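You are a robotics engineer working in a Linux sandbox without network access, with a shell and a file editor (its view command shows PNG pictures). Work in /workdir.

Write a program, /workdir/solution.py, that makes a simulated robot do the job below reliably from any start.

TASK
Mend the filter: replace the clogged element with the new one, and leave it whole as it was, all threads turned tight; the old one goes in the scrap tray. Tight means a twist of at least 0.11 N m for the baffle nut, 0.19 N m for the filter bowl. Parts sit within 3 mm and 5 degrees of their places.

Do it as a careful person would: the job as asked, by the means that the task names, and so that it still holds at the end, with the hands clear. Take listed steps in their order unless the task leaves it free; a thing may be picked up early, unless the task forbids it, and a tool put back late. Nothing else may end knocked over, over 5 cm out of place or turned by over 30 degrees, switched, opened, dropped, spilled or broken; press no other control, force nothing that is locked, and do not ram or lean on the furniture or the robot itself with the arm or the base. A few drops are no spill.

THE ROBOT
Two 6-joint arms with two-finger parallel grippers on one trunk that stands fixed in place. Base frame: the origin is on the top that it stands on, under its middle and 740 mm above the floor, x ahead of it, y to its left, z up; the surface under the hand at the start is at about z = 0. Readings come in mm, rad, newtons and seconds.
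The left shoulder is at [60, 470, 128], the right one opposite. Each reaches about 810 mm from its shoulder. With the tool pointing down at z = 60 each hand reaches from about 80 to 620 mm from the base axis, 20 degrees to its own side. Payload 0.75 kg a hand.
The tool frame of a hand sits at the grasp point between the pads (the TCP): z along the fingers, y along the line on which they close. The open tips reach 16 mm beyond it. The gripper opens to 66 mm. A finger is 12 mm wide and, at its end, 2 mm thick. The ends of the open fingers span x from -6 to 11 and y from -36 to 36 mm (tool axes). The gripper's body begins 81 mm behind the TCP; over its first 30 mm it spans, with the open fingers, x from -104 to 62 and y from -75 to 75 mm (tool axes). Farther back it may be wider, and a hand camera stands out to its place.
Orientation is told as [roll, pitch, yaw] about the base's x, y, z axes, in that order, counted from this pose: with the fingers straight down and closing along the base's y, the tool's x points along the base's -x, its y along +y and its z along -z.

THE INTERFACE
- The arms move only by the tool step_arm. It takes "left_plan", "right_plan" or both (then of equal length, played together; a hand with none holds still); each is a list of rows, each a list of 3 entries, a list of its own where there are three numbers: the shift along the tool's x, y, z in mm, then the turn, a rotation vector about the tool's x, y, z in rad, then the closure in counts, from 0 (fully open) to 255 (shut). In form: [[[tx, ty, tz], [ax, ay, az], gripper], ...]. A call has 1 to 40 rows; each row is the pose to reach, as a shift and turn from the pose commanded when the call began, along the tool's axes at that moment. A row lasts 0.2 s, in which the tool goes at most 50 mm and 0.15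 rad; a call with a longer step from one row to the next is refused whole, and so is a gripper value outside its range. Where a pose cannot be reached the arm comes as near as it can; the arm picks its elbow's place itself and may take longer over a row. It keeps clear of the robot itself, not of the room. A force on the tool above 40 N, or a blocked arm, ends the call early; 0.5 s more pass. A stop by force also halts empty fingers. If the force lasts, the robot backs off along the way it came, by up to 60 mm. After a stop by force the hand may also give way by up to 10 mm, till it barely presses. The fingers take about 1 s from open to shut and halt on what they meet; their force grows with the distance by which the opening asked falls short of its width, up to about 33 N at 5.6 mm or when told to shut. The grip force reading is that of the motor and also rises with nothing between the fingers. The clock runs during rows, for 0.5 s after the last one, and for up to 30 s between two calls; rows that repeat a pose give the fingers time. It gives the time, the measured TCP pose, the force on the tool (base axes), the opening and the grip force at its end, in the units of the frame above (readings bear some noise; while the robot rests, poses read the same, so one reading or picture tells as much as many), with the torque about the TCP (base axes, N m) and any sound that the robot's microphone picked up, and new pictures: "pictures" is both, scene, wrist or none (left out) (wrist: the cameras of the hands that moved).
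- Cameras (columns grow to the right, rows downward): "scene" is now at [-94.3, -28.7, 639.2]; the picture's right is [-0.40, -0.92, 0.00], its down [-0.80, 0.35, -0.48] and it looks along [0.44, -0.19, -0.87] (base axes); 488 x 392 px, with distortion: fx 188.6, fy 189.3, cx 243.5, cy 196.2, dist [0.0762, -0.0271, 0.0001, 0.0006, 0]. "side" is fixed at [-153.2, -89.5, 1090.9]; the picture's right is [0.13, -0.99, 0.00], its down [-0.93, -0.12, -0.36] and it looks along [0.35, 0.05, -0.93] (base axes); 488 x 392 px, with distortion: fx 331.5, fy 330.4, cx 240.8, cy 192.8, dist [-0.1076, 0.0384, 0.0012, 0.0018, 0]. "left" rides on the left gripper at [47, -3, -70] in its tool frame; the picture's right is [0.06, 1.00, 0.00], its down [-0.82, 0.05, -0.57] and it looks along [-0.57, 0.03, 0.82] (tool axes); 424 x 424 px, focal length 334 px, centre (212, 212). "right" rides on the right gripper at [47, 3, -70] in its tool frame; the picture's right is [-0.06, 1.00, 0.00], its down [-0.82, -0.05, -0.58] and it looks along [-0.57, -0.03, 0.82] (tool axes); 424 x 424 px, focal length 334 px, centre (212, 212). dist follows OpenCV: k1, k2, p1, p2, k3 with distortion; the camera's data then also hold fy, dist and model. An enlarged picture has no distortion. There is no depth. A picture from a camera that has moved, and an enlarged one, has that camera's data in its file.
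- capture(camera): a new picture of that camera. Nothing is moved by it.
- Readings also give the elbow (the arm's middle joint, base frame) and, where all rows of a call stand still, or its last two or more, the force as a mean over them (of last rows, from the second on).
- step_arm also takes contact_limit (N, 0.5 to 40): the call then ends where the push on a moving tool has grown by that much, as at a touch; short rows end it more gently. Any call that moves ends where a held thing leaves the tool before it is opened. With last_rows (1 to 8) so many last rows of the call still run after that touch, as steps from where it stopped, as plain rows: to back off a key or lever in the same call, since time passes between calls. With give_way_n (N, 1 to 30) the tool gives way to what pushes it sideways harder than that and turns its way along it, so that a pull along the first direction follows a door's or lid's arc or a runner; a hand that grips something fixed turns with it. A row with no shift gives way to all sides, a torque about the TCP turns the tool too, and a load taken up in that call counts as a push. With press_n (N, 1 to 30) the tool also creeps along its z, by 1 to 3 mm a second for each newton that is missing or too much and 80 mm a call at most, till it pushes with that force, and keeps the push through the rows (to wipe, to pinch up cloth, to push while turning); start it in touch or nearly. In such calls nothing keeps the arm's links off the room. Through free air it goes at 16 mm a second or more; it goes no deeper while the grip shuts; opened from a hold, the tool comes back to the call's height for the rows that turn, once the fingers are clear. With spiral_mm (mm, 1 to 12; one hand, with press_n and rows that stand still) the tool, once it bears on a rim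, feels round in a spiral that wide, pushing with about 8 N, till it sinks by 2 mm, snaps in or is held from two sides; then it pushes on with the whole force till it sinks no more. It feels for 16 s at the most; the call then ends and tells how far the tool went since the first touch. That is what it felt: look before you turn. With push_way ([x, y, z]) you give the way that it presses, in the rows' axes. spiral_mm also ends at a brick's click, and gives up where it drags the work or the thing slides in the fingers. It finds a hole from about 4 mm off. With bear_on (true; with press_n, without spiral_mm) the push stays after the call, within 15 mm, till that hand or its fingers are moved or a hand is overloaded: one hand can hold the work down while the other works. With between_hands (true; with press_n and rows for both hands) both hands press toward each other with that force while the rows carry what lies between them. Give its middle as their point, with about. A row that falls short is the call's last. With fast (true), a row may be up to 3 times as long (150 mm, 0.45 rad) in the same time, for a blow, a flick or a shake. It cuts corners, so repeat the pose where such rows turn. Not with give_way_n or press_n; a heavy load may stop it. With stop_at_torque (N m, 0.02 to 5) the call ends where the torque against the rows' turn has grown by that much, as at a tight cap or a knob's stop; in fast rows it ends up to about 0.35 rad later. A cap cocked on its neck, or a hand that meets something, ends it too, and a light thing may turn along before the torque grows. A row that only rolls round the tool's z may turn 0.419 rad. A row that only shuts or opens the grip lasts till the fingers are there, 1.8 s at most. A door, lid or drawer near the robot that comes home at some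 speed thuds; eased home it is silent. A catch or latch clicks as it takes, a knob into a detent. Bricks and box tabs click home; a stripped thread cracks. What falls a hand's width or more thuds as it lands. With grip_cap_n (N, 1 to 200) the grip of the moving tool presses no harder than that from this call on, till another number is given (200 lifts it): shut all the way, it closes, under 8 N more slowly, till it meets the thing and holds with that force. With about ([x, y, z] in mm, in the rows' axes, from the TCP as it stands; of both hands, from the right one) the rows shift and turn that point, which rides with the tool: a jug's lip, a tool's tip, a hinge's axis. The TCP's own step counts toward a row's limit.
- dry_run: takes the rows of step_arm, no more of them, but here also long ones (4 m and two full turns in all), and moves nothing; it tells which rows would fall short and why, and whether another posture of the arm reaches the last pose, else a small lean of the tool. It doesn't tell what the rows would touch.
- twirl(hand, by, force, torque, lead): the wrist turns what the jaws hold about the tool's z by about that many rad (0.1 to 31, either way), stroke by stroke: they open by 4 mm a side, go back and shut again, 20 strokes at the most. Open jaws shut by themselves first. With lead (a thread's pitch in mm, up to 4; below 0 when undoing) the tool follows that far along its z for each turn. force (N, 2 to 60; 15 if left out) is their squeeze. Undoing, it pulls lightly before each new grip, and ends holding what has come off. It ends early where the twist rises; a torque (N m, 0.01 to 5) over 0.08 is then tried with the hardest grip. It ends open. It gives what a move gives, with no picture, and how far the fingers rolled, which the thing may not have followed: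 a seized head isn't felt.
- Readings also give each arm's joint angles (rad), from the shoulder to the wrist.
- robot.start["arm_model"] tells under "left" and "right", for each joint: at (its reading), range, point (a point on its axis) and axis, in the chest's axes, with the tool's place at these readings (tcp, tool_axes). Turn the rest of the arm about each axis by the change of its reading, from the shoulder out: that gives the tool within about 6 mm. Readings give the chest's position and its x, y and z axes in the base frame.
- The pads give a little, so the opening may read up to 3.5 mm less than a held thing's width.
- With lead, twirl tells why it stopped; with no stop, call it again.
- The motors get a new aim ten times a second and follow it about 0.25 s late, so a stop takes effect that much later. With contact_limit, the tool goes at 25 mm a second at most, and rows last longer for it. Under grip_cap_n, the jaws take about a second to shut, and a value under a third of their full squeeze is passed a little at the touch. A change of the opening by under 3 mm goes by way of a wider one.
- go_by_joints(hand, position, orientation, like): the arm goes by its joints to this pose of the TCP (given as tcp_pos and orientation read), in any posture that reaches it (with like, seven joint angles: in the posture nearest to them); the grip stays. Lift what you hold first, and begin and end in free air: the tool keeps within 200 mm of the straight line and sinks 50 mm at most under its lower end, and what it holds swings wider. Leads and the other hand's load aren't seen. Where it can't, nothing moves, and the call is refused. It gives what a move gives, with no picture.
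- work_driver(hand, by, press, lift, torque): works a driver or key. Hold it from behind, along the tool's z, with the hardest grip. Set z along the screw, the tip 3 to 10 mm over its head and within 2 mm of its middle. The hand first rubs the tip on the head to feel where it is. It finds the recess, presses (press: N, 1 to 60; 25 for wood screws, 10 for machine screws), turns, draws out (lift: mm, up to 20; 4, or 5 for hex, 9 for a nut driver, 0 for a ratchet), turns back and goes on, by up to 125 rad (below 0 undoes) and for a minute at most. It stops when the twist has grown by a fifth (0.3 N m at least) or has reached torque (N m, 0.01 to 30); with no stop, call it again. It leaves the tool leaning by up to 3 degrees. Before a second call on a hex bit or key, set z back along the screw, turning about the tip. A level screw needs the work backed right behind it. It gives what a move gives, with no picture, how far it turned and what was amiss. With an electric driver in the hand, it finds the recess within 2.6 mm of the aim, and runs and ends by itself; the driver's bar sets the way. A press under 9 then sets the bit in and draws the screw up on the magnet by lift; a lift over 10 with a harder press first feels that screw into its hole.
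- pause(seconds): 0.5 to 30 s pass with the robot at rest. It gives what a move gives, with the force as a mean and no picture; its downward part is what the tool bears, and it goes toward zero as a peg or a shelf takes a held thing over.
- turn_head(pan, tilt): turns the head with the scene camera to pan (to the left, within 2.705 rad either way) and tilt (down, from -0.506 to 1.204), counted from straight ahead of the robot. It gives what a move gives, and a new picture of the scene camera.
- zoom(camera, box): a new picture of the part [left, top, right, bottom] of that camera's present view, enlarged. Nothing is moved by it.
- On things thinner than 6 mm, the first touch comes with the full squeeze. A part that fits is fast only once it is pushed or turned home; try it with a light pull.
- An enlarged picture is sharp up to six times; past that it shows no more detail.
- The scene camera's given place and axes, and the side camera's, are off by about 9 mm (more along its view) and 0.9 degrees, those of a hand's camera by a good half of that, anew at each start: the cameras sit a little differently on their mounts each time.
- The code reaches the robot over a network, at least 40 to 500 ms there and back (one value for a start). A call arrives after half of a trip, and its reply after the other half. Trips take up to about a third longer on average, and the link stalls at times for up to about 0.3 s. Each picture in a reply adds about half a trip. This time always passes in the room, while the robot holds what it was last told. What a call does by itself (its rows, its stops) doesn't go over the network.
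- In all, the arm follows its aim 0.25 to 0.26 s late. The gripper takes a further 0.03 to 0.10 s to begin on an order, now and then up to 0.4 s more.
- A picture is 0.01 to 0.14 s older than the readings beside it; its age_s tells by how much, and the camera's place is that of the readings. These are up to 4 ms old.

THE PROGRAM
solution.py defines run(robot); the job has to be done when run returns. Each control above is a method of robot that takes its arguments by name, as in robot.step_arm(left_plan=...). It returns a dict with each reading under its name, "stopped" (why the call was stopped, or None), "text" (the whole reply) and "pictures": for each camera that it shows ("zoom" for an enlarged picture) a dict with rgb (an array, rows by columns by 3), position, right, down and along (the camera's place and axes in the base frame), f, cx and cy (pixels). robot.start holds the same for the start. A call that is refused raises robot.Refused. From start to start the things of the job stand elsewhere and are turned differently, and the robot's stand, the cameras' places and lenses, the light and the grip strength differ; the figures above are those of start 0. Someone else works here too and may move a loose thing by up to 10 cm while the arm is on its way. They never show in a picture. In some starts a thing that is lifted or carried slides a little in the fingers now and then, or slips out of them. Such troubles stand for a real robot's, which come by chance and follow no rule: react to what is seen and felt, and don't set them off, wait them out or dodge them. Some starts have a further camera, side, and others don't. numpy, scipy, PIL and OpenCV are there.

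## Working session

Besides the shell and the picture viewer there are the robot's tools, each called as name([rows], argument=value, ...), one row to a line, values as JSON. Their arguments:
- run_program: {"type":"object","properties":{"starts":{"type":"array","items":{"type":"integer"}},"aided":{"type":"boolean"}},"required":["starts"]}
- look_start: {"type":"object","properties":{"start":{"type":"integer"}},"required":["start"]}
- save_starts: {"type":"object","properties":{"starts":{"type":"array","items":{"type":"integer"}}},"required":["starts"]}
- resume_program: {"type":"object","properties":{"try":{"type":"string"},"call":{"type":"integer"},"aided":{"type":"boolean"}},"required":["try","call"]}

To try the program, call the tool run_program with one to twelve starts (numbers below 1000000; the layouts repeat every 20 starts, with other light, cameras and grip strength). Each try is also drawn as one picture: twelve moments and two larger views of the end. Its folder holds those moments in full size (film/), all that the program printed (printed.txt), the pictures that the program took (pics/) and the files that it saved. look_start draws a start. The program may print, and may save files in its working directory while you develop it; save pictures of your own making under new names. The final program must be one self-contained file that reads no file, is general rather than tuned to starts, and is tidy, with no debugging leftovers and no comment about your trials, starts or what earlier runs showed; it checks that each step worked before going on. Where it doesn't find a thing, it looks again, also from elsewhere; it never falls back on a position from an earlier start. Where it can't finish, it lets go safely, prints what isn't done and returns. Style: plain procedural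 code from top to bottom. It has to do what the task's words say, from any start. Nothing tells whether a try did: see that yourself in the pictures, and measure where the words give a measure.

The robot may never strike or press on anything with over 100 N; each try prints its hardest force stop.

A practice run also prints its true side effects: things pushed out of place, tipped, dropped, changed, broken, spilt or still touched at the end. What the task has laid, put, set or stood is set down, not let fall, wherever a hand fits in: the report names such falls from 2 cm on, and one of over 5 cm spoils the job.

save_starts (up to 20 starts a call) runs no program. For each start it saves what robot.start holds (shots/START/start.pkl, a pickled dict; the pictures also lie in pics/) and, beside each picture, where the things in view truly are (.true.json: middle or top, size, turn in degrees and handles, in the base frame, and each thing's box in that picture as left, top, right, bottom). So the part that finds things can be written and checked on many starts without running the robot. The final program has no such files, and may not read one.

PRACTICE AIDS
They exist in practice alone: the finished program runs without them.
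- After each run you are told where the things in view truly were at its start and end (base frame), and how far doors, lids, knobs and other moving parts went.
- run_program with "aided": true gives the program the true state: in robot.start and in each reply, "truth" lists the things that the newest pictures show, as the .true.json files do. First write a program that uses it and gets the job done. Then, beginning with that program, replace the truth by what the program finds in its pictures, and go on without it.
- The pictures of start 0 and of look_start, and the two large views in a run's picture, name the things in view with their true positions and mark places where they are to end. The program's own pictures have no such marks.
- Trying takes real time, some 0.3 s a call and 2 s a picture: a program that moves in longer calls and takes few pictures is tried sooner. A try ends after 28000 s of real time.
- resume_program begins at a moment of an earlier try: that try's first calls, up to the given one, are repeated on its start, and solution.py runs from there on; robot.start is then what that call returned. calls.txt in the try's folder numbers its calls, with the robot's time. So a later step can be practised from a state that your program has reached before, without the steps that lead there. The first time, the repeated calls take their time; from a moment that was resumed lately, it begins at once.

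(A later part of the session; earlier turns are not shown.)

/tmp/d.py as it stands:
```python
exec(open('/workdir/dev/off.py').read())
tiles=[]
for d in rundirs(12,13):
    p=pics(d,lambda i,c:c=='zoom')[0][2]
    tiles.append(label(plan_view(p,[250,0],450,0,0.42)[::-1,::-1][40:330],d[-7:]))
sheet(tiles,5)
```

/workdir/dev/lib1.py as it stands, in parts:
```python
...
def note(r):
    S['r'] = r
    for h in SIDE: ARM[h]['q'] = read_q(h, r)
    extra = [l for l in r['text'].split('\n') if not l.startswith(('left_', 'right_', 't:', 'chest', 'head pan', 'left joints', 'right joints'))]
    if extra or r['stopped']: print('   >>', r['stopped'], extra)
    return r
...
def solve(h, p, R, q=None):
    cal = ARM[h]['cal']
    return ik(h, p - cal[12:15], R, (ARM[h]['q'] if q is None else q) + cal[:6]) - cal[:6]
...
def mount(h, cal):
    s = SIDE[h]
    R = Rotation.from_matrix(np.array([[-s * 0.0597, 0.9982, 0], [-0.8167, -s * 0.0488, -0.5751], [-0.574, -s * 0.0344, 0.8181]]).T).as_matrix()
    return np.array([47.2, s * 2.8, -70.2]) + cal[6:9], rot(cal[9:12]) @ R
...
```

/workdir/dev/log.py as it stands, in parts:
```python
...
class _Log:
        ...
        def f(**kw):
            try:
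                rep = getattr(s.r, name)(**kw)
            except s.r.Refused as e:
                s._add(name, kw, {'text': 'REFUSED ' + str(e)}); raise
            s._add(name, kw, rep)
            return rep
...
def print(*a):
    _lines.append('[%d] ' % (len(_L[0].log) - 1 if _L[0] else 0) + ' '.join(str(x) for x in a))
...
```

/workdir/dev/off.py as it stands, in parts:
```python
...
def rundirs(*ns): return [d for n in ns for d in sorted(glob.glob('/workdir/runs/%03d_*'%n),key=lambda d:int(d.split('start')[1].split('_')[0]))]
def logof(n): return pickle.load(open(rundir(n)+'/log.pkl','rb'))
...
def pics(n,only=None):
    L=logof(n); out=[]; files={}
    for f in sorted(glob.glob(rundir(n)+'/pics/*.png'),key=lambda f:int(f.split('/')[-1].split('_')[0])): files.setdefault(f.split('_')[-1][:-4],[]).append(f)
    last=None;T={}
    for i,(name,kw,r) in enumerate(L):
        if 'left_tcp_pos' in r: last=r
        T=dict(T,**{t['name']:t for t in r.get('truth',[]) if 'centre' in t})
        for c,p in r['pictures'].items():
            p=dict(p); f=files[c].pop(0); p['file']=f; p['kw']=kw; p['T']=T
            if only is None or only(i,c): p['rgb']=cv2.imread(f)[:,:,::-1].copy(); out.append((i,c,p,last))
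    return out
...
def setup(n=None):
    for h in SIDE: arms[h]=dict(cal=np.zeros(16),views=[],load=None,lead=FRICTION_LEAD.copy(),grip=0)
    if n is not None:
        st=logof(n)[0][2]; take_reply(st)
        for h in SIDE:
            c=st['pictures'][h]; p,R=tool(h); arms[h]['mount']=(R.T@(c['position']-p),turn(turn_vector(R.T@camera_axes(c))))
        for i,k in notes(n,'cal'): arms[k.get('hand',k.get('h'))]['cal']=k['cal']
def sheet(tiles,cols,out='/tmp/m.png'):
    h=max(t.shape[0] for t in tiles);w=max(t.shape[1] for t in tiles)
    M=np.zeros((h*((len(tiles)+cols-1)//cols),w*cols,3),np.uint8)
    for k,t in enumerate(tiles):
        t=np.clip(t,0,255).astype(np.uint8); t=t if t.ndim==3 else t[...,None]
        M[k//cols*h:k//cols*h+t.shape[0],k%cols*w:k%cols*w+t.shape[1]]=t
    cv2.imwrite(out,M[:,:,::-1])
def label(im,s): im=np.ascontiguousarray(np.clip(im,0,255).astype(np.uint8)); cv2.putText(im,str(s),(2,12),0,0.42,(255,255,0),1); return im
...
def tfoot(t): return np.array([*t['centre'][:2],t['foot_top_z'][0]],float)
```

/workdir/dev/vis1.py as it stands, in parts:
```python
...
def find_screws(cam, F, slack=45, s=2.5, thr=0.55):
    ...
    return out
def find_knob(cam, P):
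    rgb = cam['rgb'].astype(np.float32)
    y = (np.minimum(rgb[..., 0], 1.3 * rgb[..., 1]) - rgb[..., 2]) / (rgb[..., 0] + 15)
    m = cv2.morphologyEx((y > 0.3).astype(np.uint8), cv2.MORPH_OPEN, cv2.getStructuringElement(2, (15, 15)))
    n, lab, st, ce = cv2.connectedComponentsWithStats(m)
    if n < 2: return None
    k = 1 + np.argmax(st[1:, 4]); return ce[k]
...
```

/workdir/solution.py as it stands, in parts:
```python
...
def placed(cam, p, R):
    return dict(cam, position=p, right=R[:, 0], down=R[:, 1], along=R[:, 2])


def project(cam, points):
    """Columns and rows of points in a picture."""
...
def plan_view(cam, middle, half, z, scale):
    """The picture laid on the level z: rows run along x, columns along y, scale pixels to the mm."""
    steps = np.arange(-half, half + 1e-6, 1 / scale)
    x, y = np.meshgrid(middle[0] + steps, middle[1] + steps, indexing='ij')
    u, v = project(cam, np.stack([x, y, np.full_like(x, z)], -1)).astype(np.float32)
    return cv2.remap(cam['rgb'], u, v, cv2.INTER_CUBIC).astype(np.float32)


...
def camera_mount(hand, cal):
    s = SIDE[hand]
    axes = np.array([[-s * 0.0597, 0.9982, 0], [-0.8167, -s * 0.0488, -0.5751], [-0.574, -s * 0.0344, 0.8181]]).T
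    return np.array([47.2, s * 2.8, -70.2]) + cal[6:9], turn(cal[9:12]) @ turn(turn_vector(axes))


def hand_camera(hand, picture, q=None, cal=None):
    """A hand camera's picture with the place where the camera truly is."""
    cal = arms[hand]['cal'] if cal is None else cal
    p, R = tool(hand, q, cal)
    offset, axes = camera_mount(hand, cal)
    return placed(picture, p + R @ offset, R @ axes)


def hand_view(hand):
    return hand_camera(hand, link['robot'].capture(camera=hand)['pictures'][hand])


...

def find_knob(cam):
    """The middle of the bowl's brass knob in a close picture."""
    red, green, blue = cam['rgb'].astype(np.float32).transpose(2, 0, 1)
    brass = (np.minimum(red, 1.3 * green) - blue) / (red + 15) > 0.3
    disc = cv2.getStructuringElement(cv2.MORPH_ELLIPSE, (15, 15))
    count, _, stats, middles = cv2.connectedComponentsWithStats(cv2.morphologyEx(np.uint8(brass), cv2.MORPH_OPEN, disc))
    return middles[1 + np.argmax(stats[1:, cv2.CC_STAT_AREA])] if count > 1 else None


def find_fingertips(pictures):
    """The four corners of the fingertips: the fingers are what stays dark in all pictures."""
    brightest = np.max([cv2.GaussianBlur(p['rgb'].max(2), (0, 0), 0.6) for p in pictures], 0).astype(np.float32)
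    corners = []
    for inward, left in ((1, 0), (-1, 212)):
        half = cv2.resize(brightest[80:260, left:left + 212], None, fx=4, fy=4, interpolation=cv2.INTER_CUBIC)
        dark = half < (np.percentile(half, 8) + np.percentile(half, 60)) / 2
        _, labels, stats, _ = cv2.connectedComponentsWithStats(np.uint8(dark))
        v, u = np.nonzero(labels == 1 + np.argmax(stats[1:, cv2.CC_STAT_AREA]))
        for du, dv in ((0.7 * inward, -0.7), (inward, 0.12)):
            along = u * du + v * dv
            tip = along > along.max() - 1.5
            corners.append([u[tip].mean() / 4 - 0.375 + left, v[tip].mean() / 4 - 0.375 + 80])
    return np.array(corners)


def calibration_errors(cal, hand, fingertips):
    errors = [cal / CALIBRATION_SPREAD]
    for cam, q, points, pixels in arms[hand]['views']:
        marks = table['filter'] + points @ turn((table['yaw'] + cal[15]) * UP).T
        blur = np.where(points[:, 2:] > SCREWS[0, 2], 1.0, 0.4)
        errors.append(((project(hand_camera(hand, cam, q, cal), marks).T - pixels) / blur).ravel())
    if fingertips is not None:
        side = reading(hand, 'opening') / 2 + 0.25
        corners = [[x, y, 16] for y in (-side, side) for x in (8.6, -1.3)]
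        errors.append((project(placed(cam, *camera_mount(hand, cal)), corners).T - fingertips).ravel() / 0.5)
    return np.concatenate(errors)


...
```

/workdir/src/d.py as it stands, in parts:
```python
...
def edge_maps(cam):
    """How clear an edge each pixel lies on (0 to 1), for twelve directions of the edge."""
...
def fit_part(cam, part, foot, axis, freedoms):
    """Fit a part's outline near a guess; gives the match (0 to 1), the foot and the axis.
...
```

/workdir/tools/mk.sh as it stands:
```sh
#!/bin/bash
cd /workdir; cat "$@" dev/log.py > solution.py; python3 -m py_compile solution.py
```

```bash
cd /workdir && cat > src/a.py <<'E'
"""Mend the air filter: bowl off, nut off, clogged element to the scrap tray, new element in, nut and bowl on.

Lengths are in mm, angles in rad. The head camera maps the table. Each arm then calibrates itself and its
camera on the filter's base plate, so that cameras and fingers agree on all places. Parts are found, on the
table and in the fingers, by fitting their outlines.
"""
import cv2
import numpy as np
from scipy.ndimage import distance_transform_edt, map_coordinates
from scipy.optimize import least_squares
from scipy.spatial.transform import Rotation

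# The robot
SIDE = {'left': -1.0, 'right': 1.0}
UP = np.array([0.0, 0.0, 1.0])
POINT_DOWN = np.diag([-1.0, 1.0, -1.0])
UPPER_ARM, FOREARM, HAND_LENGTH, WIDE_OPEN = np.array([59.55, 0.0, 300.0]), 300.0, 199.8, 65.7
# How far a joint's aim must lie from where the joint is to stop, when it turns back and when it turns forth.
FRICTION_LEAD = np.array([[-2, -14, -7, -2, -3, -2], [2, 6, 5, 2, 3, 2]]) / 1000
# Spread of what is calibrated: six joint offsets, the camera's shift and turn, the plate's shift and turn.
CALIBRATION_SPREAD = np.array([.015, .015, .015, .05, .05, .05, 3, 3, 7, .006, .006, .006, 15, 15, 1.5, .03])

# The filter
SCREWS = np.array([[a * 43.3, b * 56.3, 9.0] for a in (-1, 1) for b in (-1, 1)])
KNOB = np.array([0.0, 0.0, 141.0])
FILTER_BOXES = ((50, 65, 9), (31, 31, 48), (12, 48, 40), (20, 20, 58), (5, 5, 106))   # half sizes and height
TRAY_BOX, TRAY_FLOOR = (65, 50, 30), 4.0
# tubes: a part's pieces, as inner radius, outer radius and two heights over its foot.
# grip: the TCP's height over its foot.  rim, start, home: its foot's height when it misses its seat, when it
# rests on it, and when it is screwed down.  tight: the least torque asked, in N m.
# tone: the ring (radius, height) on which its colour is read, and the ranges of its warmth and lightness.
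ELEMENT = dict(tubes=[(8.6, 14, 0, 35.7)], height=36, radius=14, width=28, grip=25, rim=66, start=58, home=58)
PARTS = {
    'filter bowl': dict(tubes=[(22.3, 27.8, 0, 18), (0, 26.1, 18.1, 18.1), (0, 6.3, 90, 95.5), (0, 5.6, 96.9, 96.9)],
                        height=97, radius=28, width=50, grip=55, rim=58, start=54, home=48, pitch=2, tight=0.19,
                        tone=((2, 95), (0.3, 3), (0, 3))),
    'baffle nut': dict(tubes=[(3.4, 11.7, 1, 16.8), (11, 17.6, 0, 1.2)],
                       height=17, radius=18, width=25, grip=21, rim=106, start=100, home=94, pitch=1, tight=0.11,
                       tone=((8, 12), (-0.3, 0.3), (0, 0.65))),
    'clogged element': dict(ELEMENT, tone=((11.3, 34), (0.3, 3), (0, 1))),
    'new element': dict(ELEMENT, tone=((11.3, 34), (-0.3, 0.3), (0.75, 3))),
}
BOWL, NUT, OLD, NEW = PARTS

# The map of the table
MAP_MIDDLE, MAP_HALF, CELL = np.array([200.0, 0.0, 0.0]), 440, 4
MAP = MAP_MIDDLE + np.stack(np.meshgrid(*[np.arange(-MAP_HALF, MAP_HALF + 1, CELL)] * 2, 0, indexing='ij'), -1)[:, :, 0]

STROKE = 2.8        # how far the wrist rolls between two grips
GOOD_MATCH = 0.33   # the least match of an outline that counts as seen

link = {}    # the robot and its latest reply
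arms = {}    # per hand: joint angles and aims, calibration, what it holds
table = {}   # where things are


class Mishap(Exception):
    """A step went wrong and may be tried again."""


E
cat > src/b.py <<'E'
# ---------------------------------------------------------------- geometry

def turn(vector):
    return cv2.Rodrigues(np.asarray(vector, float))[0]


def turn_vector(R):
    return Rotation.from_matrix(R).as_rotvec()


def flat(angle):
    return np.array([np.cos(angle), np.sin(angle), 0.0])


def length(v):
    return np.linalg.norm(v, axis=-1)


def unit(v):
    return v / (length(v)[..., None] + 1e-9)


def at_height(p, z):
    return np.array([p[0], p[1], z], float)


def down(yaw, lean=0.0):
    """Tool axes with the fingers down and the hand camera facing yaw; with lean the fingers point that way too."""
    return turn(yaw * UP) @ turn([0, -lean, 0]) @ POINT_DOWN


def shoulder(hand):
    return np.array([60.0, -470 * SIDE[hand], 128.0])


def heading(hand, p):
    d = p - shoulder(hand)
    return np.arctan2(d[1], d[0])


def reach(hand, p):
    return length((p - shoulder(hand))[..., :2])


def forward(hand, q):
    """The tool's place and axes at joint angles q."""
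    upper = turn(q[0] * UP) @ turn([0, q[1], 0])
    fore = upper @ turn([0, q[2], 0])
    R = fore @ turn(q[3] * UP) @ turn([0, q[4], 0]) @ turn(q[5] * UP)
    return shoulder(hand) + upper @ UPPER_ARM + FOREARM * fore[:, 2] + HAND_LENGTH * R[:, 2], R


def inverse(hand, p, R):
    """The joint angles for a tool pose; the arm is stretched toward a pose that is too far."""
    x, y, z = wrist = p - HAND_LENGTH * R[:, 2] - shoulder(hand)
    upper, crook = length(UPPER_ARM), np.arctan2(UPPER_ARM[0], UPPER_ARM[2])
    bend = np.arccos(np.clip((wrist @ wrist - upper ** 2 - FOREARM ** 2) / (2 * upper * FOREARM), -1, 0.997))
    waist = np.arctan2(y, x)
    lift = np.arctan2(np.hypot(x, y), z) - np.arctan2(FOREARM * np.sin(bend), upper + FOREARM * np.cos(bend))
    fore = turn(waist * UP) @ turn([0, lift + bend, 0])
    return np.r_[waist, lift - crook, bend + crook, Rotation.from_matrix(fore.T @ R).as_euler('ZYZ')]


def tool(hand, q=None, cal=None):
    """Where the tool truly is, now or at the joint readings q."""
    cal = arms[hand]['cal'] if cal is None else cal
    p, R = forward(hand, (arms[hand]['q'] if q is None else q) + cal[:6])
    return p + cal[12:15], R


def joints_for(hand, p, R):
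    """The joint readings at which the tool truly has this pose."""
    cal = arms[hand]['cal']
    return inverse(hand, p - cal[12:15], R) - cal[:6]


# ---------------------------------------------------------------- moving

def take_reply(reply):
    link['reply'] = reply
    for hand in SIDE:
        R = Rotation.from_euler('xyz', reading(hand, 'orientation')).as_matrix() @ POINT_DOWN
        arms[hand]['q'] = inverse(hand, np.array(reading(hand, 'tcp_pos')), R)
    dbg_reply(reply)  # DBG


def reading(hand, name):
    return link['reply'][hand + '_' + name]


def connect(robot):
    link['robot'] = robot
    table.clear()
    for hand in SIDE:
        arms[hand] = dict(cal=np.zeros(16), lead=FRICTION_LEAD.copy(), grip=0, part=None)
    take_reply(robot.pause(seconds=0.5))
    for arm in arms.values():
        arm['aim'] = arm['q'].copy()


def play(hand, aims, **options):
    """Send joint aims to an arm. Tells whether it stopped on torque; other stops and a lost part are mishaps."""
    arm, path = arms[hand], []
    for before, aim in zip([arm['aim']] + aims, aims):
        (p0, R0), (p1, R1) = forward(hand, before), forward(hand, aim)
        rows = 1 + int(max(length(p1 - p0) / 44, length(turn_vector(R1 @ R0.T)) / 0.14))
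        path += list(np.linspace(before, aim, rows + 1)[1:])
    stopped = None
    while path and not stopped:
        start, axes = forward(hand, arm['aim'])
        poses = [forward(hand, aim) for aim in path[:40]]
        plan = [[(axes.T @ (p - start)).tolist(), turn_vector(axes.T @ R).tolist(), arm['grip']] for p, R in poses]
        take_reply(link['robot'].step_arm(**{hand + '_plan': plan}, **options))
        stopped = link['reply']['stopped']
        arm['aim'] = (arm['q'] if stopped else path[:40][-1]).copy()
        path = path[40:]
    part = arm['part']
    if part and reading(hand, 'opening') < PARTS[part]['width'] - 9:
        arm['part'], table['parts'][part] = None, None
        raise Mishap(f'the {part} slipped out of the fingers')
    if stopped and 'torque' not in stopped:
        raise Mishap(stopped)
    return bool(stopped)


def jaws(hand, opening):
    arms[hand]['grip'] = int(np.clip(round(255 * (1 - opening / WIDE_OPEN)), 0, 255))
    play(hand, [arms[hand]['aim']])


def nudge(hand, joints, by):
    """Shift the aims of some joints and leave the others as they are."""
    aim = arms[hand]['aim'].copy()
    aim[joints] += by
    play(hand, [aim, aim])


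def move(hand, p, R, step=30, free=True, **options):
    """Go straight to a pose, leading each joint by its friction. Moves in free air refine the leads."""
    arm = arms[hand]
    start, first, lead = tool(hand)[0], arm['q'], arm['lead']
    change = joints_for(hand, p, R) - first
    rows = 1 + int(max(length(p - start) / step, np.abs(change).max() / 0.125))
    goal, way, aims = first, np.zeros(6), []
    for share in np.arange(1, rows + 1) / rows:
        q = joints_for(hand, start + (p - start) * share, tool(hand, first + change * share)[1])
        turns = np.abs(q - goal) > 0.0015
        way, goal = np.where(turns, np.sign(q - goal), way), np.where(turns, q, goal)
        aims.append(goal + lead.mean(0) + way * (lead[1] - lead[0]) / 2)
    stopped = play(hand, aims + aims[-1:], **options)
    link['robot'].note('drive', hand=hand, q0=first, goal=goal, way=way, aim=arm['aim'], q=arm['q'], free=free, n=rows)  # DBG
    if free and 'out of reach' not in link['reply']['text']:
        short = np.clip(goal - arm['q'], -0.01, 0.01)
        lead += short * np.where(way == [[-1], [1]], 0.4, [0.25, 0, 0, 0.3, 0.25, 0.3])
    return stopped


def go(hand, p, R, step=30, within=1.2):
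    """Go to a pose and correct what friction leaves."""
    for _ in range(5):
        move(hand, p, R, step)
        at, axes = tool(hand)
        if length((at - p) * [1, 1, 0.7]) < within and length(turn_vector(R @ axes.T)) < 0.015 * within:
            return
    print('go: off', hand, at - p, within)  # DBG


def centre(hand, point, target):
    """Bring a point that rides with the tool over a target, by the wrist alone: its steps are the finest."""
    for _ in range(10):  
        poses = [tool(hand, arms[hand]['q'] + d) for d in (0, 0.001 * np.eye(6)[3], 0.001 * np.eye(6)[4])]
        at, *shifted = [(p + R @ point)[:2] for p, R in poses]
        if length(target[:2] - at) < 0.4:
            break
        by = 0.001 * np.linalg.solve((shifted - at).T, target[:2] - at)
        nudge(hand, [3, 4], np.clip(0.8 * by, -0.01, 0.01))
    print('centre', _, target[:2] - at)  # DBG


def touch_down(hand):
    """Sink by the shoulder alone, which keeps the way straight, until the load bears on something."""
    step = 1.6 / reach(hand, tool(hand)[0])
    for _ in range(20):
        z = tool(hand)[0][2]
        nudge(hand, 1, step)
        if reading(hand, 'contact_force')[2] > 7 and tool(hand)[0][2] > z - 0.7:
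            return


def ease(hand):
    """Stop pressing."""
    arm = arms[hand]
    play(hand, [arm['q'] + arm['lead'].mean(0)])


def rise(hand, z):
    p, R = tool(hand)
    if p[2] < z - 4:
        move(hand, at_height(p, z), R, 10, free=False)


def safe_height(hand):
    """The TCP's height at which the fingers and their load pass over the filter."""
    arm = arms[hand]
    return max(124 + arm['foot'][2], 145) if arm['part'] else 178


def travel(hand, p, R):
    """Rise, and go to a pose by way of the place above it."""
    other = 'left' if hand == 'right' else 'right'
    park(other)
    rise(hand, safe_height(hand))
    go(hand, at_height(p, max(p[2], safe_height(hand))), R, within=4)


def park(hand):
    """Take a hand out of the way and out of the head camera's view."""
    home = np.array([260.0, -430 * SIDE[hand], 315.0])
    if length(tool(hand)[0] - home) > 50:
        rise(hand, safe_height(hand))
        ahead = heading(hand, tool(hand)[0])
        move(hand, at_height(shoulder(hand), 315) + min(reach(hand, tool(hand)[0]), 300) * flat(ahead), down(ahead))
        move(hand, home, down(heading(hand, home)))


E
python3 - <<'E'
s=open('/workdir/src/c.py').read()
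a=s.index('def find_knob'); b=s.index('def find_fingertips')
s=s[:a]+'''def find_knob(cam):
    """The middle of the bowl's brass knob in a close picture, if it shows near where it should."""
    red, green, blue = cam['rgb'].astype(np.float32).transpose(2, 0, 1)
    brass = np.uint8((np.minimum(red, 1.3 * green) - blue) / (red + 15) > 0.3)
    brass = cv2.morphologyEx(brass, cv2.MORPH_OPEN, cv2.getStructuringElement(cv2.MORPH_ELLIPSE, (15, 15)))
    middles = cv2.connectedComponentsWithStats(brass)[3][1:]
    off = length(middles - project(cam, table['filter'] + KNOB))
    return middles[off.argmin()] if len(off) and off.min() < 55 else None


'''+s[b:]
a=s.index('def calibration_errors')
s=s[:a]+'''def calibration_errors(cal, hand, views, fingertips):
    errors = [cal / CALIBRATION_SPREAD]
    for cam, q, points, pixels in views:
        marks = table['filter'] + points @ turn((table['yaw'] + cal[15]) * UP).T
        blur = np.where(points[:, 2:] > SCREWS[0, 2], 1.0, 0.4)
        errors.append(((project(hand_camera(hand, cam, q, cal), marks).T - pixels) / blur).ravel())
    if fingertips is not None:
        side = reading(hand, 'opening') / 2 + 0.25
        corners = [[x, y, 16] for y in (-side, side) for x in (8.6, -1.3)]
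        errors.append((project(placed(views[0][0], *camera_mount(hand, cal)), corners).T - fingertips).ravel() / 0.5)
    return np.concatenate(errors)


def calibrate(hand):
    """Look at the closed filter from seven sides, and fit the arm's joint offsets and its camera's mount."""
    arm, middle, views = arms[hand], table['filter'], []
    arm['cal'] = np.zeros(16)
    ahead = heading(hand, middle)
    back = turn(flat(ahead - np.pi / 2) * np.arcsin(np.clip((reach(hand, middle) - 490) / 350, 0, 0.6)))
    for yaw, off, z in ((0, 60, 205), (-1.1, 30, 195), (-2.1, 25, 190), (0, 25, 185), (1.1, 25, 190),
                        (2.1, 25, 190), (0.3, 20, 180)):
        p = middle + 40 * UP + back @ ((z - 40) * UP - off * flat(ahead + yaw))
        (move if views else travel)(hand, at_height(p, z), back @ down(ahead + yaw))
        cam = hand_view(hand)
        screws = find_screws(cam, middle, table['yaw'] + np.arange(-0.2, 0.21, 0.02), 20 if views else 60)
        points, pixels = [SCREWS[k] for k in screws], [project(cam, s) for s in screws.values()]
        knob = find_knob(cam) if views else None
        if knob is not None:
            points, pixels = points + [KNOB], pixels + [knob]
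        views.append((cam, arm['q'], np.reshape(points, (-1, 3)), np.reshape(pixels, (-1, 2))))
        fingertips = find_fingertips([view[0] for view in views]) if len(views) > 3 else None
        for loss in ('soft_l1', 'cauchy'):
            fit = least_squares(calibration_errors, arm['cal'], x_scale=CALIBRATION_SPREAD, loss=loss, f_scale=3,
                                args=(hand, views, fingertips))
            arm['cal'] = fit.x
    print('cal', hand, [len(v[2]) for v in views], round(np.sqrt(np.mean(fit.fun ** 2)), 2), (np.abs(fit.fun) < 3).sum(), (np.abs(fit.fun) > 3).sum(), (arm['cal'] * np.where(CALIBRATION_SPREAD < 1, 1000, 1)).round(1))  # DBG
    link['robot'].note('cal', hand=hand, cal=arm['cal'])  # DBG
    agree = np.abs(fit.fun[len(CALIBRATION_SPREAD):]) < 3
    if agree.sum() < 36 or agree.mean() < 0.8:
        arm['cal'] = np.zeros(16)
        raise Mishap(f'the {hand} camera did not see the base plate well')


'''
open('/workdir/src/c.py','w').write(s)
E
cat >> src/d.py <<'E'
def shifts(*vectors):
    return [[*v, 0, 0, 0] for v in vectors]


def sideways(span):
    return shifts([span, 0, 0], [0, span, 0])


def balanced(cam):
    """A picture's colours as shares of the table's colour."""
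    return (cam['rgb'] + np.float32(5)) / np.percentile(cam['rgb'], 65, (0, 1)).astype(np.float32)


def has_tone(cam, part, foot, axis):
    """Whether the colour at this place is that of the part."""
    (radius, z), warmth, lightness = PARTS[part]['tone']
    side = unit(np.cross(axis, cam['position'] - foot))
    u, v = project(cam, [foot + z * axis + radius * turn(a * axis) @ side for a in np.arange(0, 6.2, 0.4)])
    red, green, blue = [np.median(map_coordinates(c, [v, u], order=1, cval=1)) for c in balanced(cam).transpose(2, 0, 1)]
    link['tone'] = (round(float(np.log(red / blue)), 2), round(float(green), 2))  # DBG
    return warmth[0] < np.log(red / blue) < warmth[1] and lightness[0] < green < lightness[1]


E
cat > src/e.py <<'E'
# ---------------------------------------------------------------- the table

def overview():
    for hand in SIDE:
        park(hand)
    return head_view(MAP_MIDDLE, 1.7)


def on_map(cam, image, z):
    return plan_view(dict(cam, rgb=np.float32(image)), MAP_MIDDLE, MAP_HALF, z, 1 / CELL)


def blobs(mask, least):
    """The places on the map of each patch of a mask that has at least this area."""
    count, labels = cv2.connectedComponents(np.uint8(mask))
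    patches = [MAP[labels == n] for n in range(1, count)]
    return [patch for patch in patches if len(patch) * CELL ** 2 >= least]


def find_filter(cam):
    """The filter is a blue block on a plate with four bright screws."""
    red, green, blue = balanced(cam).transpose(2, 0, 1)
    patches = blobs(on_map(cam, (blue > 1.5 * red) & (blue > 0.25), 40) > 0.5, 200)
    for guess in sorted((patch.mean(0) for patch in patches), key=length)[:8]:
        screws = find_screws(head_view(guess, 6), guess, np.arange(-np.pi / 2, np.pi / 2, 0.025), 44)
        if len(screws) >= 3:
            seen, drawn = (np.array(p) @ [1, 1j, 0] for p in (list(screws.values()), SCREWS[list(screws)]))
            scale, middle = np.polyfit(drawn, seen, 1)
            print('plate', len(screws), abs(scale), np.angle(scale), middle, np.abs(middle + scale * drawn - seen).max())  # DBG
            if abs(abs(scale) - 1) < 0.06 and np.abs(middle + scale * drawn - seen).max() < 2:
                return np.array([middle.real, middle.imag, 0.0]), np.angle(scale)
    raise Mishap('the filter is not in view')


def redness(cam):
    red, green, blue = balanced(cam).transpose(2, 0, 1)
    return (red > 1.55 * green) & (green < 1.25 * blue) & (red > 0.25)


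def find_tray(cam):
    """The middle of the red tray, and the direction of its long side."""
    patches = blobs(on_map(cam, redness(cam), 20) > 0.5, 6000)
    if not patches:
        raise Mishap('the scrap tray is not in view')
    middle, size, degrees = cv2.minAreaRect(np.float32(max(patches, key=len)[:, :2]))
    return at_height(middle, 0), np.radians(degrees + 90 * (size[0] < size[1]))


def known_boxes(but=None):
    """What is known to stand on the table, as (middle, yaw, half sizes and height)."""
    base = np.mean([arm['cal'][12:15] for arm in arms.values()], 0)
    boxes = [(table['filter'], table['yaw'], size) for size in FILTER_BOXES]
    boxes += [(*table['tray'], TRAY_BOX), (base, 0, (36, 36, 20)), (base, 0, (24, 24, 400))]
    for part, pose in table['parts'].items():
        if pose and part != but:
            half = 0.9 * PARTS[part]['radius']
            boxes.append((pose[0], 0, (half, half, pose[0][2] + PARTS[part]['height'])))
    return boxes


def map_table():
    """Look over the table for the tray and for all else that is not bare top. Gives the small things' places."""
    cam = overview()
    table['tray'] = find_tray(cam)
    marks = np.uint8(edge_maps(cam).max(0) > 0.45)
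    for middle, yaw, (x, y, z) in known_boxes():
        margin = 26 if length(middle) < 60 else 7
        corners = np.array([[a * (x + margin), b * (y + margin), c] for a in (-1, 1) for b in (-1, 1) for c in (0, z)])
        pixels = project(cam, at_height(middle, 0) + corners @ turn(yaw * UP).T)
        cv2.fillConvexPoly(marks, cv2.convexHull(np.int32(pixels.T)), 0)
    clutter, small = np.zeros(MAP.shape[:2], np.uint8), []
    marks = on_map(cam, cv2.morphologyEx(marks, cv2.MORPH_CLOSE, np.ones((7, 7))), 0) > 0.3
    table['seen'] = (on_map(cam, np.ones(cam['rgb'].shape[:2]), 0) > 0.9) & (np.abs(MAP[..., 0] - 230) < 290)
    for patch in blobs(marks & table['seen'], 250):
        cells = np.int32((patch - MAP[0, 0])[:, 1::-1] / CELL)
        cv2.fillConvexPoly(clutter, cv2.convexHull(cells), 1)
        if np.ptp(patch, axis=0).max() < 150:
            small.append(patch.mean(0))
    table['clutter'] = 3 * CELL * distance_transform_edt(clutter)
    link['robot'].note('map', clutter=table['clutter'], small=small, tray=table['tray'])  # DBG
    return small


def survey():
    for hand in SIDE:
        park(hand)
    table['head'] = link['robot'].turn_head(pan=0.0, tilt=1.1)['pictures']['scene']
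    table['filter'], table['yaw'] = find_filter(overview())
    link['robot'].note('filter', F=table['filter'], yaw=table['yaw'])  # DBG
    table['parts'] = {part: (at_height(table['filter'], PARTS[part]['home']), UP) for part in (BOWL, NUT, OLD)}
    table['parts'][NEW] = None
    map_table()


def examine(cam, part, near, span):
    """The part's best match, foot and axis near a place, if it is there."""
    match, foot, axis = fit_part(cam, part, near, UP, sideways(span))
    ok = match > GOOD_MATCH + 0.07 and has_tone(cam, part, foot, axis)
    print('examine', part, near, '%.2f' % match, foot, link.get('tone'), ok)  # DBG
    return (match, foot, axis) if ok else None


def search(part):
    """Find a part: among the small things that the head camera sees, else with the hand cameras round the filter."""
    table['parts'][part] = None
    finds = [examine(head_view(p, 6), part, p, 40) for p in map_table()]
    for hand in SIDE:
        for yaw in (0.9, 0, -0.9):
            if not any(finds):
                ahead = heading(hand, table['filter'])
                travel(hand, at_height(shoulder(hand), 240) + min(reach(hand, table['filter']) - 60, 460) * flat(ahead),
                       down(ahead + yaw))
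                cam = hand_view(hand)
                finds = [examine(cam, part, table['filter'] + 95 * flat(a), 40) for a in np.arange(0, 6.2, 0.63)]
    if not any(finds):
        raise Mishap(f'the {part} is not in view')
    table['parts'][part] = max(filter(None, finds), key=lambda find: find[0])[1:]


def heights(but):
    """How high things stand at each place of the map."""
    top = table['clutter'].copy()
    if table['parts'][but]:
        top[(length(MAP - at_height(table['parts'][but][0], 0)) < 45) & (top < 70)] = 0
    for middle, yaw, (x, y, z) in known_boxes(but):
        inside = (np.abs((MAP - middle) @ turn(yaw * UP))[..., :2] <= (x, y)).all(-1)
        top[inside] = np.maximum(top[inside], z)
    return top


def free_spot(hand, part):
    """A place on the bare table, near the filter, with room for the hand."""
    room = CELL * distance_transform_edt(heights(part) == 0)
    cost = np.maximum(105 - room, 0) + 0.1 * length(MAP - table['filter'])
    cost += 1000 * ((np.abs(reach(hand, MAP) - 375) > 125) | (CELL * distance_transform_edt(table['seen']) < 45))
    return MAP[np.unravel_index(cost.argmin(), cost.shape)]


# ---------------------------------------------------------------- choosing how to hold the hand

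def free_space(part):
    """The distance to the nearest thing other than this part, in cells over the map."""
    return CELL * distance_transform_edt(np.arange(0.5, 300, CELL) > heights(part)[..., None])


def hand_balls(opening):
    """The hand as balls: x, y, z in the tool's axes, radius, and the room that each should have."""
    fingers = [(3, s * (opening / 2 + r - 3), z, r, 10) for s in (-1, 1)
               for z, r in ((11, 5), (0, 6), (-14, 8), (-32, 11), (-56, 15))]
    rail = [(0, y, -98, 20, 25) for y in (-58, -30, 0, 30, 58)]
    body = [(52, 0, -78, 16, 25), (-45, 0, -105, 25, 25), (-82, 0, -112, 29, 25), (0, 0, -150, 40, 25)]
    return np.array(fingers + rail + body)


def pose_cost(space, hand, p, R, opening):
    """0 for a pose with room and within easy reach, about 1 where the hand would graze something, more beyond."""
    q = joints_for(hand, p, R)
    balls = hand_balls(opening)
    wrist = p - HAND_LENGTH * R[:, 2]
    middles = np.vstack([p + balls[:, :3] @ R.T, wrist - np.outer([0, 50, 100, 150], flat(q[0]))])
    radii, wanted = np.vstack([balls[:, 3:], [(35, 25)] * 4]).T
    room = map_coordinates(space, ((middles - MAP[0, 0]) / CELL).T, order=1, mode='nearest') - radii
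    crowding = max(0, (1 - room / wanted).max())
    stretch = max(0, length(wrist - arms[hand]['cal'][12:15] - shoulder(hand)) - 580) / 25
    return crowding ** 2 + stretch ** 2 + 10 * (not 0.25 < q[4] < 2.15)


def best_yaw(space, hand, part, foot, lean):
    """The cost and the yaw of the best way to hold a standing part at a place, coming and going included."""
    p, options = foot + PARTS[part]['grip'] * UP, []
    for off in np.arange(-2.4, 2.41, 0.3):
        yaw = heading(hand, p) + off
        R, lift = down(yaw, lean), 124 - foot[2]
        way = [p + share * lift * d for share in (0, 0.3, 1) for d in (UP, -R[:, 2])]
        options.append((max(pose_cost(space, hand, w, R, PARTS[part]['width'] + 16) for w in way) + 0.03 * abs(off), yaw))
    return min(options)


def choose_grasp(part, target):
    """The hand, yaw and lean with which to take a part so that it can also be set on the target."""
    space, options = free_space(part), []
    for hand in SIDE:
        for lean in (0,) if 'pitch' in PARTS[part] else (0, 0.2, 0.4, 0.6, -0.2):
            cost, yaw = best_yaw(space, hand, part, table['parts'][part][0], lean)
            cost += best_yaw(space, hand, part, target, lean)[0] + 0.4 * abs(lean) + reach(hand, target) / 5000
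            options.append((cost, hand, yaw, lean))
    print('grasp', part, [(round(c, 2), h, round(y - heading(h, table['parts'][part][0]), 1), l) for c, h, y, l in sorted(options)[:2]])  # DBG
    return min(options)[1:]


def stroke_yaws(hand, part):
    """The two yaws between which the hand has most room to turn a part on the filter."""
    space, ahead = free_space(part), heading(hand, table['filter'])
    p = at_height(table['filter'], PARTS[part]['home'] + PARTS[part]['grip'])
    options = []
    for middle in ahead + np.array([-1.2, 0, 1.2]):
        costs = [pose_cost(space, hand, p, down(middle + off), WIDE_OPEN) for off in np.linspace(-1.4, 1.4, 9)]
        options.append((np.mean(costs) + 0.02 * np.cos(middle), middle))
    return min(options)[1] + np.array([-STROKE, STROKE]) / 2


E
cat > src/f.py <<'E'
# ---------------------------------------------------------------- handling parts

def holder(part):
    return next((hand for hand in SIDE if arms[hand]['part'] == part), None)


def shut_on(hand, part):
    jaws(hand, 0)
    if abs(reading(hand, 'opening') + 1 - PARTS[part]['width']) > 4:
        jaws(hand, PARTS[part]['width'] + 16)
        raise Mishap(f'the fingers missed the {part}')


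def note_load(hand, part, foot, axis):
    """Remember how a part lies in the fingers."""
    p, R = tool(hand)
    arms[hand].update(part=part, foot=R.T @ (foot - p) * [1, 0, 1], axis=unit(R.T @ axis * [1, 0, 1]))
    table['parts'][part] = None


def look_at_load(hand):
    """See how the held part lies now, for it may have slid. Gives its foot."""
    arm, cam, (p, R) = arms[hand], hand_view(hand), tool(hand)
    for wide in (1, 2):
        freedoms = wide * np.array(shifts(4 * R[:, 0], 8 * R[:, 2]) + [[0, 0, 0, *(0.15 * R[:, 1])]])
        match, foot, axis = fit_part(cam, arm['part'], p + R @ arm['foot'], R @ arm['axis'], freedoms)
        print('load', '%.2f' % match, R.T @ (foot - p), 'tilt %.1f' % np.degrees((R.T @ axis)[0]), err(arm['part'], foot, axis))  # DBG
        if match > GOOD_MATCH:
            note_load(hand, arm['part'], foot, axis)
            break
    return p + R @ arm['foot']


def carrying(hand, foot, yaw):
    """The tool pose at which the held part stands upright with its foot at a place."""
    arm = arms[hand]
    R = down(yaw, np.arctan2(-arm['axis'][0], -arm['axis'][2]))
    return foot - R @ arm['foot'], R


def let_go(hand):
    arm, (p, R) = arms[hand], tool(hand)
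    part, arm['part'] = arm['part'], None
    table['parts'][part] = (p + R @ arm['foot'], UP)
    ease(hand)
    jaws(hand, PARTS[part]['width'] + 16)


def pick_up(part, target):
    """Take a loose part, looking at it again at each stage of the way. Gives the hand that holds it."""
    if holder(part):
        return holder(part)
    if not table['parts'][part]:
        search(part)
    hand, yaw, lean = choose_grasp(part, target)
    (foot, axis), R, grip = table['parts'][part], down(yaw, lean), PARTS[part]['grip']
    travel(hand, foot + grip * axis - R[:, 2] * (safe_height(hand) - foot[2] - grip) / np.cos(lean), R)
    jaws(hand, PARTS[part]['width'] + 16)
    for span, back in ((28, PARTS[part]['height'] - grip + 28), (7, 0), (4, None)):
        match, foot, axis = fit_part(hand_view(hand), part, foot, axis, sideways(span))
        print('see', part, '%.2f' % match, foot, err(part, foot, axis))  # DBG
        if match < GOOD_MATCH:
            table['parts'][part] = None
            raise Mishap(f'the {part} is not where it was')
        if back is not None:
            go(hand, foot + grip * axis - back * R[:, 2], R, 12, within=2 if back else 1.5)
    shut_on(hand, part)
    note_load(hand, part, foot, axis)
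    return hand


def set_down(hand, place, yaw):
    """Stand the held part on a place."""
    part = arms[hand]['part']
    go(hand, *carrying(hand, place + 25 * UP, yaw), 15, within=3)
    look_at_load(hand)
    go(hand, *carrying(hand, place + 5 * UP, yaw), 8, within=3)
    touch_down(hand)
    show(hand, 'down', part)  # DBG
    let_go(hand)
    table['parts'][part] = (at_height(table['parts'][part][0], place[2]), UP)
    rise(hand, safe_height(hand))


def seat(hand, yaw):
    """Lower the held part onto the filter until it has dropped over the stud, spigot or neck."""
    arm, middle = arms[hand], table['filter']
    shape = PARTS[arm['part']]
    travel(hand, *carrying(hand, at_height(middle, 124), yaw))
    look_at_load(hand)
    for z in np.arange(118, shape['rim'] + 8, -18):
        go(hand, *carrying(hand, at_height(middle, z), yaw), 6, within=1.5)
    for tries in range(14):
        aim = middle + 0.75 * np.sqrt(max(tries - 1, 0)) * flat(2.4 * tries)
        look_at_load(hand)
        go(hand, *carrying(hand, at_height(aim, shape['rim'] + 3), yaw), 5, within=1.5)
        centre(hand, arm['foot'], aim)
        touch_down(hand)
        foot = look_at_load(hand)
        show(hand, 'seat %d foot %s' % (tries, foot - middle), arm['part'])  # DBG
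        if foot[2] < (shape['start'] + shape['rim']) / 2 - 0.5 and length((foot - middle)[:2]) < 3:
            return
        move(hand, *carrying(hand, at_height(foot, max(foot[2], shape['rim']) + 5), yaw), 5, free=False)
    raise Mishap(f"the {arm['part']} did not drop onto its seat")


def grip_on_filter(hand, part, z, yaw):
    """Take a fresh, centred grip on a threaded part whose foot is at height z."""
    jaws(hand, PARTS[part]['width'] + 15)
    go(hand, at_height(table['filter'], z + PARTS[part]['grip']), down(yaw), 10)
    shut_on(hand, part)


def height_on_filter(hand, part):
    """The height of a part's foot on the filter, as the open hand around it sees it."""
    shape = PARTS[part]
    guess = at_height(table['filter'], (shape['home'] + shape['rim']) / 2)
    match, foot, _ = fit_part(hand_view(hand), part, guess, UP, sideways(0.5) + shifts(9 * UP))
    print('height', part, '%.2f' % match, foot - table['filter'], err(part, foot, UP))  # DBG
    if match < GOOD_MATCH:
        table['parts'][part] = None
        raise Mishap(f'the {part} is not on the filter')
    return foot[2]


def unscrew(hand, part):
    """Turn a part loose, stroke by stroke, until a light pull lifts it."""
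    shape, middle = PARTS[part], table['filter']
    first, last = stroke_yaws(hand, part)
    z, gain = shape['home'], shape['pitch'] * STROKE / (2 * np.pi)
    for _ in range(int(2.5 * (shape['start'] - z) / gain)):
        grip_on_filter(hand, part, z, first)
        z = min(z + gain, shape['start'])
        move(hand, at_height(middle, z + shape['grip']), down(last), free=False)
        show(hand, 'undo', part)  # DBG
        p, R = tool(hand)
        move(hand, p + 7 * UP, R, free=False)
        if tool(hand)[0][2] > p[2] + 4.5 and reading(hand, 'contact_force')[2] > -9:
            show(hand, 'free after %d' % (_ + 1), part)  # DBG
            note_load(hand, part, tool(hand)[0] - shape['grip'] * UP, UP)
            return
        print('   pull %.1f' % (tool(hand)[0][2] - p[2]), reading(hand, 'contact_force')[2])  # DBG
        move(hand, p, R, free=False)
    jaws(hand, WIDE_OPEN)
    raise Mishap(f'the {part} does not come loose')


def tighten(hand, part):
    """Roll on in small steps; tells whether the twist rose well past what is asked."""
    tight, twists = PARTS[part]['tight'], []
    while len(twists) < 12 and max(twists, default=0) < 2 * tight + 0.06:
        nudge(hand, 5, 0.05)
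        twists.append(reading(hand, 'ft_torque')[2])
    print('tighten', twists)  # DBG
    return max(twists) > 1.2 * tight + 0.06


def screw_on(hand, part, yaws):
    """Turn a seated part down, stroke by stroke, until it is tight; tells whether it got there."""
    shape, turned = PARTS[part], 0
    lead = shape['pitch'] / (2 * np.pi)
    thread = (shape['start'] - shape['home']) / lead
    while turned < 1.6 * thread:
        grip_on_filter(hand, part, max(shape['start'] - turned * lead, shape['home']), yaws[1])
        roll = arms[hand]['q'][5]
        z = max(shape['start'] - (turned + STROKE) * lead, shape['home']) - (turned < 5)
        stopped = move(hand, at_height(table['filter'], z + shape['grip']), down(yaws[0]), free=False,
                       stop_at_torque=0.06 + shape['tight'] / 2)
        turned += max(arms[hand]['q'][5] - roll, 0.5)
        show(hand, 'screw %.1f' % turned, part)  # DBG
        if stopped or turned > thread + STROKE:
            grip_on_filter(hand, part, max(shape['start'] - turned * lead, shape['home']), yaws[1])
            if tighten(hand, part):
                jaws(hand, shape['width'] + 15)
                return height_on_filter(hand, part) < shape['home'] + 2.5
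    return False


# ---------------------------------------------------------------- the job

def take_off(part):
    hand = min(SIDE, key=lambda h: reach(h, table['filter']) - 0.05 * reach(h, table['tray'][0]))
    R = down(heading(hand, table['filter']))
    travel(hand, table['filter'], R)
    jaws(hand, PARTS[part]['width'] + 15)
    go(hand, at_height(table['filter'], PARTS[part]['home'] + PARTS[part]['grip'] + 40), R, 10, within=2)
    unscrew(hand, part)


def lay_aside(part):
    hand = holder(part) or min(SIDE, key=lambda h: reach(h, table['filter']))
    hand = pick_up(part, free_spot(hand, part))
    spot = free_spot(hand, part)
    yaw = best_yaw(free_space(part), hand, part, spot, 0)[1]
    travel(hand, *carrying(hand, spot, yaw))
    set_down(hand, spot, yaw)


def scrap(part):
    place = at_height(table['tray'][0], TRAY_FLOOR)
    hand = pick_up(part, place)
    lean = np.arctan2(-arms[hand]['axis'][0], -arms[hand]['axis'][2])
    yaw = best_yaw(free_space(part), hand, part, place, lean)[1]
    travel(hand, *carrying(hand, place, yaw))
    go(hand, *carrying(hand, place + 38 * UP, yaw), 15, within=3)
    cam = hand_view(hand)
    u, v = project(cam, [place + r * flat(a) for r in (20, 32) for a in np.arange(0, 6.2, 0.2)])
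    red = map_coordinates(np.float32(redness(cam)), [v, u], order=0) > 0
    bare = map_coordinates(balanced(cam).min(2), [v, u], order=0) > 0.7
    print('tray', red.mean(), bare.mean(), tr('scrap tray'), place)  # DBG
    if red.mean() < 0.15 or (bare & ~red).mean() > 0.05:
        map_table()
        raise Mishap('the scrap tray is not where it was')
    set_down(hand, place, yaw)


def install(part):
    shape, place = PARTS[part], at_height(table['filter'], PARTS[part]['start'])
    hand = pick_up(part, place)
    if 'pitch' in shape:
        yaws = stroke_yaws(hand, part)
        seat(hand, yaws[1])
        let_go(hand)
        if not screw_on(hand, part, yaws):
            unscrew(hand, part)
            raise Mishap(f'the {part} did not screw down tight')
    else:
        lean = np.arctan2(-arms[hand]['axis'][0], -arms[hand]['axis'][2])
        seat(hand, best_yaw(free_space(part), hand, part, place, lean)[1])
        let_go(hand)
        if height_on_filter(hand, part) > shape['home'] + 3:
            raise Mishap(f'the {part} does not sit on its seat')
    rise(hand, safe_height(hand))


def attempt(step, *arguments):
    """Do a step, trying again after a mishap."""
    for tries_left in range(5, -1, -1):
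        try:
            print('==', step.__name__, arguments, link['reply']['t'])  # DBG
            dbg_state(step.__name__, arguments)  # DBG
            return step(*arguments)
        except Mishap as mishap:
            if not tries_left:
                raise
            print(f'Trying again: {mishap}.')


def run(robot):
    connect(robot)
    steps = [('find the filter', survey), ('calibrate the right arm', calibrate, 'right'),
             ('calibrate the left arm', calibrate, 'left'),
             ('unscrew the bowl', take_off, BOWL), ('lay the bowl aside', lay_aside, BOWL),
             ('unscrew the nut', take_off, NUT), ('lay the nut aside', lay_aside, NUT),
             ('put the clogged element in the tray', scrap, OLD), ('fit the new element', install, NEW),
             ('screw the nut on', install, NUT), ('screw the bowl on', install, BOWL)]
    steps = dbg_resume(steps)  # DBG
    try:
        while steps:
            attempt(*steps[0][1:])
            steps.pop(0)
    except (Mishap, robot.Refused) as mishap:
        print(f"Stopped: {mishap}. Not done: {', '.join(step[0] for step in steps)}.")
    for hand in SIDE:
        park(hand)
    if not steps:
        print('The filter is mended.')
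E
cat > dev/dbg.py <<'E'
RESUME = None
def dbg_reply(r):
    extra = [l[:150] for l in r['text'].split('\n') if not l.startswith(('left_', 'right_', 't:', 'chest', 'head pan', 'left joints', 'right joints'))]
    if extra and 'torque grew' not in extra[0]: print('   >>', extra)
def truth(r=None):
    out = {}
    for name, kw, d in link['robot'].log:
        out.update({t['name']: t for t in d.get('truth', []) if 'centre' in t})
        if 'F0' not in link and BOWL in out: link['F0'] = np.array(out[BOWL]['centre']) * [1, 1, 0]
    return out
def tr(name):
    t = truth().get(name)
    return (t['centre'][:2], t['yaw'], t['tilt'], t['foot_top_z'][0]) if t else ''
def err(part, foot, axis):
    t = truth().get(part)
    return 'err %s tilt %d' % ((foot + axis * PARTS[part]['height'] / 2 - table['filter'] + link['F0'] - t['centre']).round(1), t['tilt']) if t else ''
def show(h, tag='', name=None):
    r = link['reply']; p, R = tool(h)
    print(tag, 'p', (p - table['filter']).round(1), 'Fz', r[h + '_contact_force'][2], 'Tz', r[h + '_ft_torque'][2], 'op', r[h + '_opening'], r[h + '_grasp_force'], tr(name) if tag.startswith('seat') else '')
def dbg_state(name, arguments):
    import copy
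    truth(); link['robot'].note('state', step=(name, arguments), arms=copy.deepcopy(arms), table=copy.deepcopy(table), F0=link.get('F0'))
def dbg_resume(steps):
    if not RESUME: return steps
    import pickle, zlib, base64
    st = pickle.loads(zlib.decompress(base64.b64decode(RESUME))); arms.update(st['arms']); table.update(st['table'])
    if st['F0'] is not None: link['F0'] = st['F0']
    while (steps[0][1].__name__, tuple(steps[0][2:])) != st['step']: steps.pop(0)
    return steps
E
cat > tools/build.sh <<'E'
#!/bin/bash
cd /workdir; tools/mk.sh src/*.py dev/dbg.py "$@"
E
chmod +x tools/build.sh
cat > /tmp/c.py <<'E'
exec(open('/workdir/dev/off.py').read())
tiles=[]
for d in rundirs(12,13):
    setup(); take_reply(logof(d)[0][2]); Z=[p for i,c,p,r in pics(d,lambda i,c:c=='zoom')]; T=Z[0]['T']; F=tfoot(T[BOWL])*[1,1,0]; asked=[]
    def head_view(p,times): asked.append(p); return Z[3] if length(p-F)<60 else Z[4] if length(p-tfoot(T[NEW]))<50 else Z[0]
    def overview(): return Z[0]
    t0=time.time(); table['filter'],table['yaw']=find_filter(Z[0]); t1=time.time()
    table['parts'] = {part: (at_height(table['filter'], PARTS[part]['home']), UP) for part in (BOWL, NUT, OLD)}; table['parts'][NEW]=None
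    small=map_table(); e=table['filter']-F
    finds=[examine(head_view(p,6),NEW,p,40) for p in small]
    print(d[-7:],len(asked)-len(small),e,'%.3f'%table['yaw'],'tray',table['tray'][0]-e-tfoot(T['scrap tray']),round((np.degrees(table['tray'][1])-T['scrap tray']['yaw']+90)%180-90),[f and ('%.2f'%f[0],f[1]-e-tfoot(T[NEW])) for f in finds],'%.1f'%(t1-t0))
    im=plan_view(Z[0],MAP_MIDDLE,MAP_HALF,0,1/CELL); H=heights(NEW); im[H>0]=im[H>0]*0.6+[0,100,0]
    hand=min(SIDE, key=lambda h: reach(h, table['filter']) - 0.05 * reach(h, table['tray'][0]))
    for part in (BOWL,NUT):
        s=free_spot(hand,part); table['parts'][part]=(s,UP); im[length(MAP-s)<PARTS[part]['radius']]=(255,0,255)
    tiles.append(label(cv2.resize(im[::-1,::-1][20:190],None,fx=1.7,fy=1.7),d[-7:]))
    if any(finds):
        table['parts'][OLD]=None; table['parts'][NEW]=[f for f in finds if f][0][1:]; t0=time.time(); h,y,l=choose_grasp(NEW,at_height(table['filter'],58)); print('      ',h,'%.1f'%(y-heading(h,table['parts'][NEW][0])),l,'%.2f'%best_yaw(free_space(NEW),h,NEW,table['parts'][NEW][0],l)[0],'%.1fs'%(time.time()-t0))
sheet(tiles,5)
E
python3 /tmp/c.py | sed 's/array//g; s/  */ /g'
```

```text
_start0 1 [5.23 0.95 0. ] 0.018 tray [ 4.4 -0.79 0. ] 0 [None, None, None] 0.1
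_start1 1 [-0.64 2.9 0. ] 0.002 tray [-2.79 -0.46 0. ] 0 [None, None, None] 0.1
_start2 1 [13.13 1.34 0. ] 0.009 tray [-7.64 -2.3 0. ] -1 [('0.72', ([-2.02, -0.19, 0. ])), None, None, None, None] 0.1
 left 0.3 0 0.01 0.8s
_start3 1 [ 9.51 12.51 0. ] -0.005 tray [-0.9 0.47 0. ] 0 [None, ('0.71', ([-1.06, -0.25, 0. ]))] 0.1
 right 0.6 0.2 0.02 0.7s
_start4 1 [8.99 5.08 0. ] 0.013 tray [2.65 1.73 0. ] 0 [None, ('0.74', ([-3.28, -0.11, 0. ]))] 0.1
 left -0.0 0 0.00 0.8s
_start5 1 [-6.05 11.71 0. ] 0.010 tray [1.45 4.09 0. ] 0 [None, None, ('0.75', ([-0.02, -3.22, 0. ]))] 0.1
 left -0.0 0 0.00 0.8sTraceback (most recent call last):
  File "/tmp/c.py", line 11, in <module>
    print(d[-7:],len(asked)-len(small),e,'%.3f'%table['yaw'],'tray',table['tray'][0]-e-tfoot(T['scrap tray']),round((np.degrees(table['tray'][1])-T['scrap tray']['yaw']+90)%180-90),[f and ('%.2f'%f[0],f[1]-e-tfoot(T[NEW])) for f in finds],'%.1f'%(t1-t0))
                                                                                             ~^^^^^^^^^^^^^^
KeyError: 'scrap tray'
```

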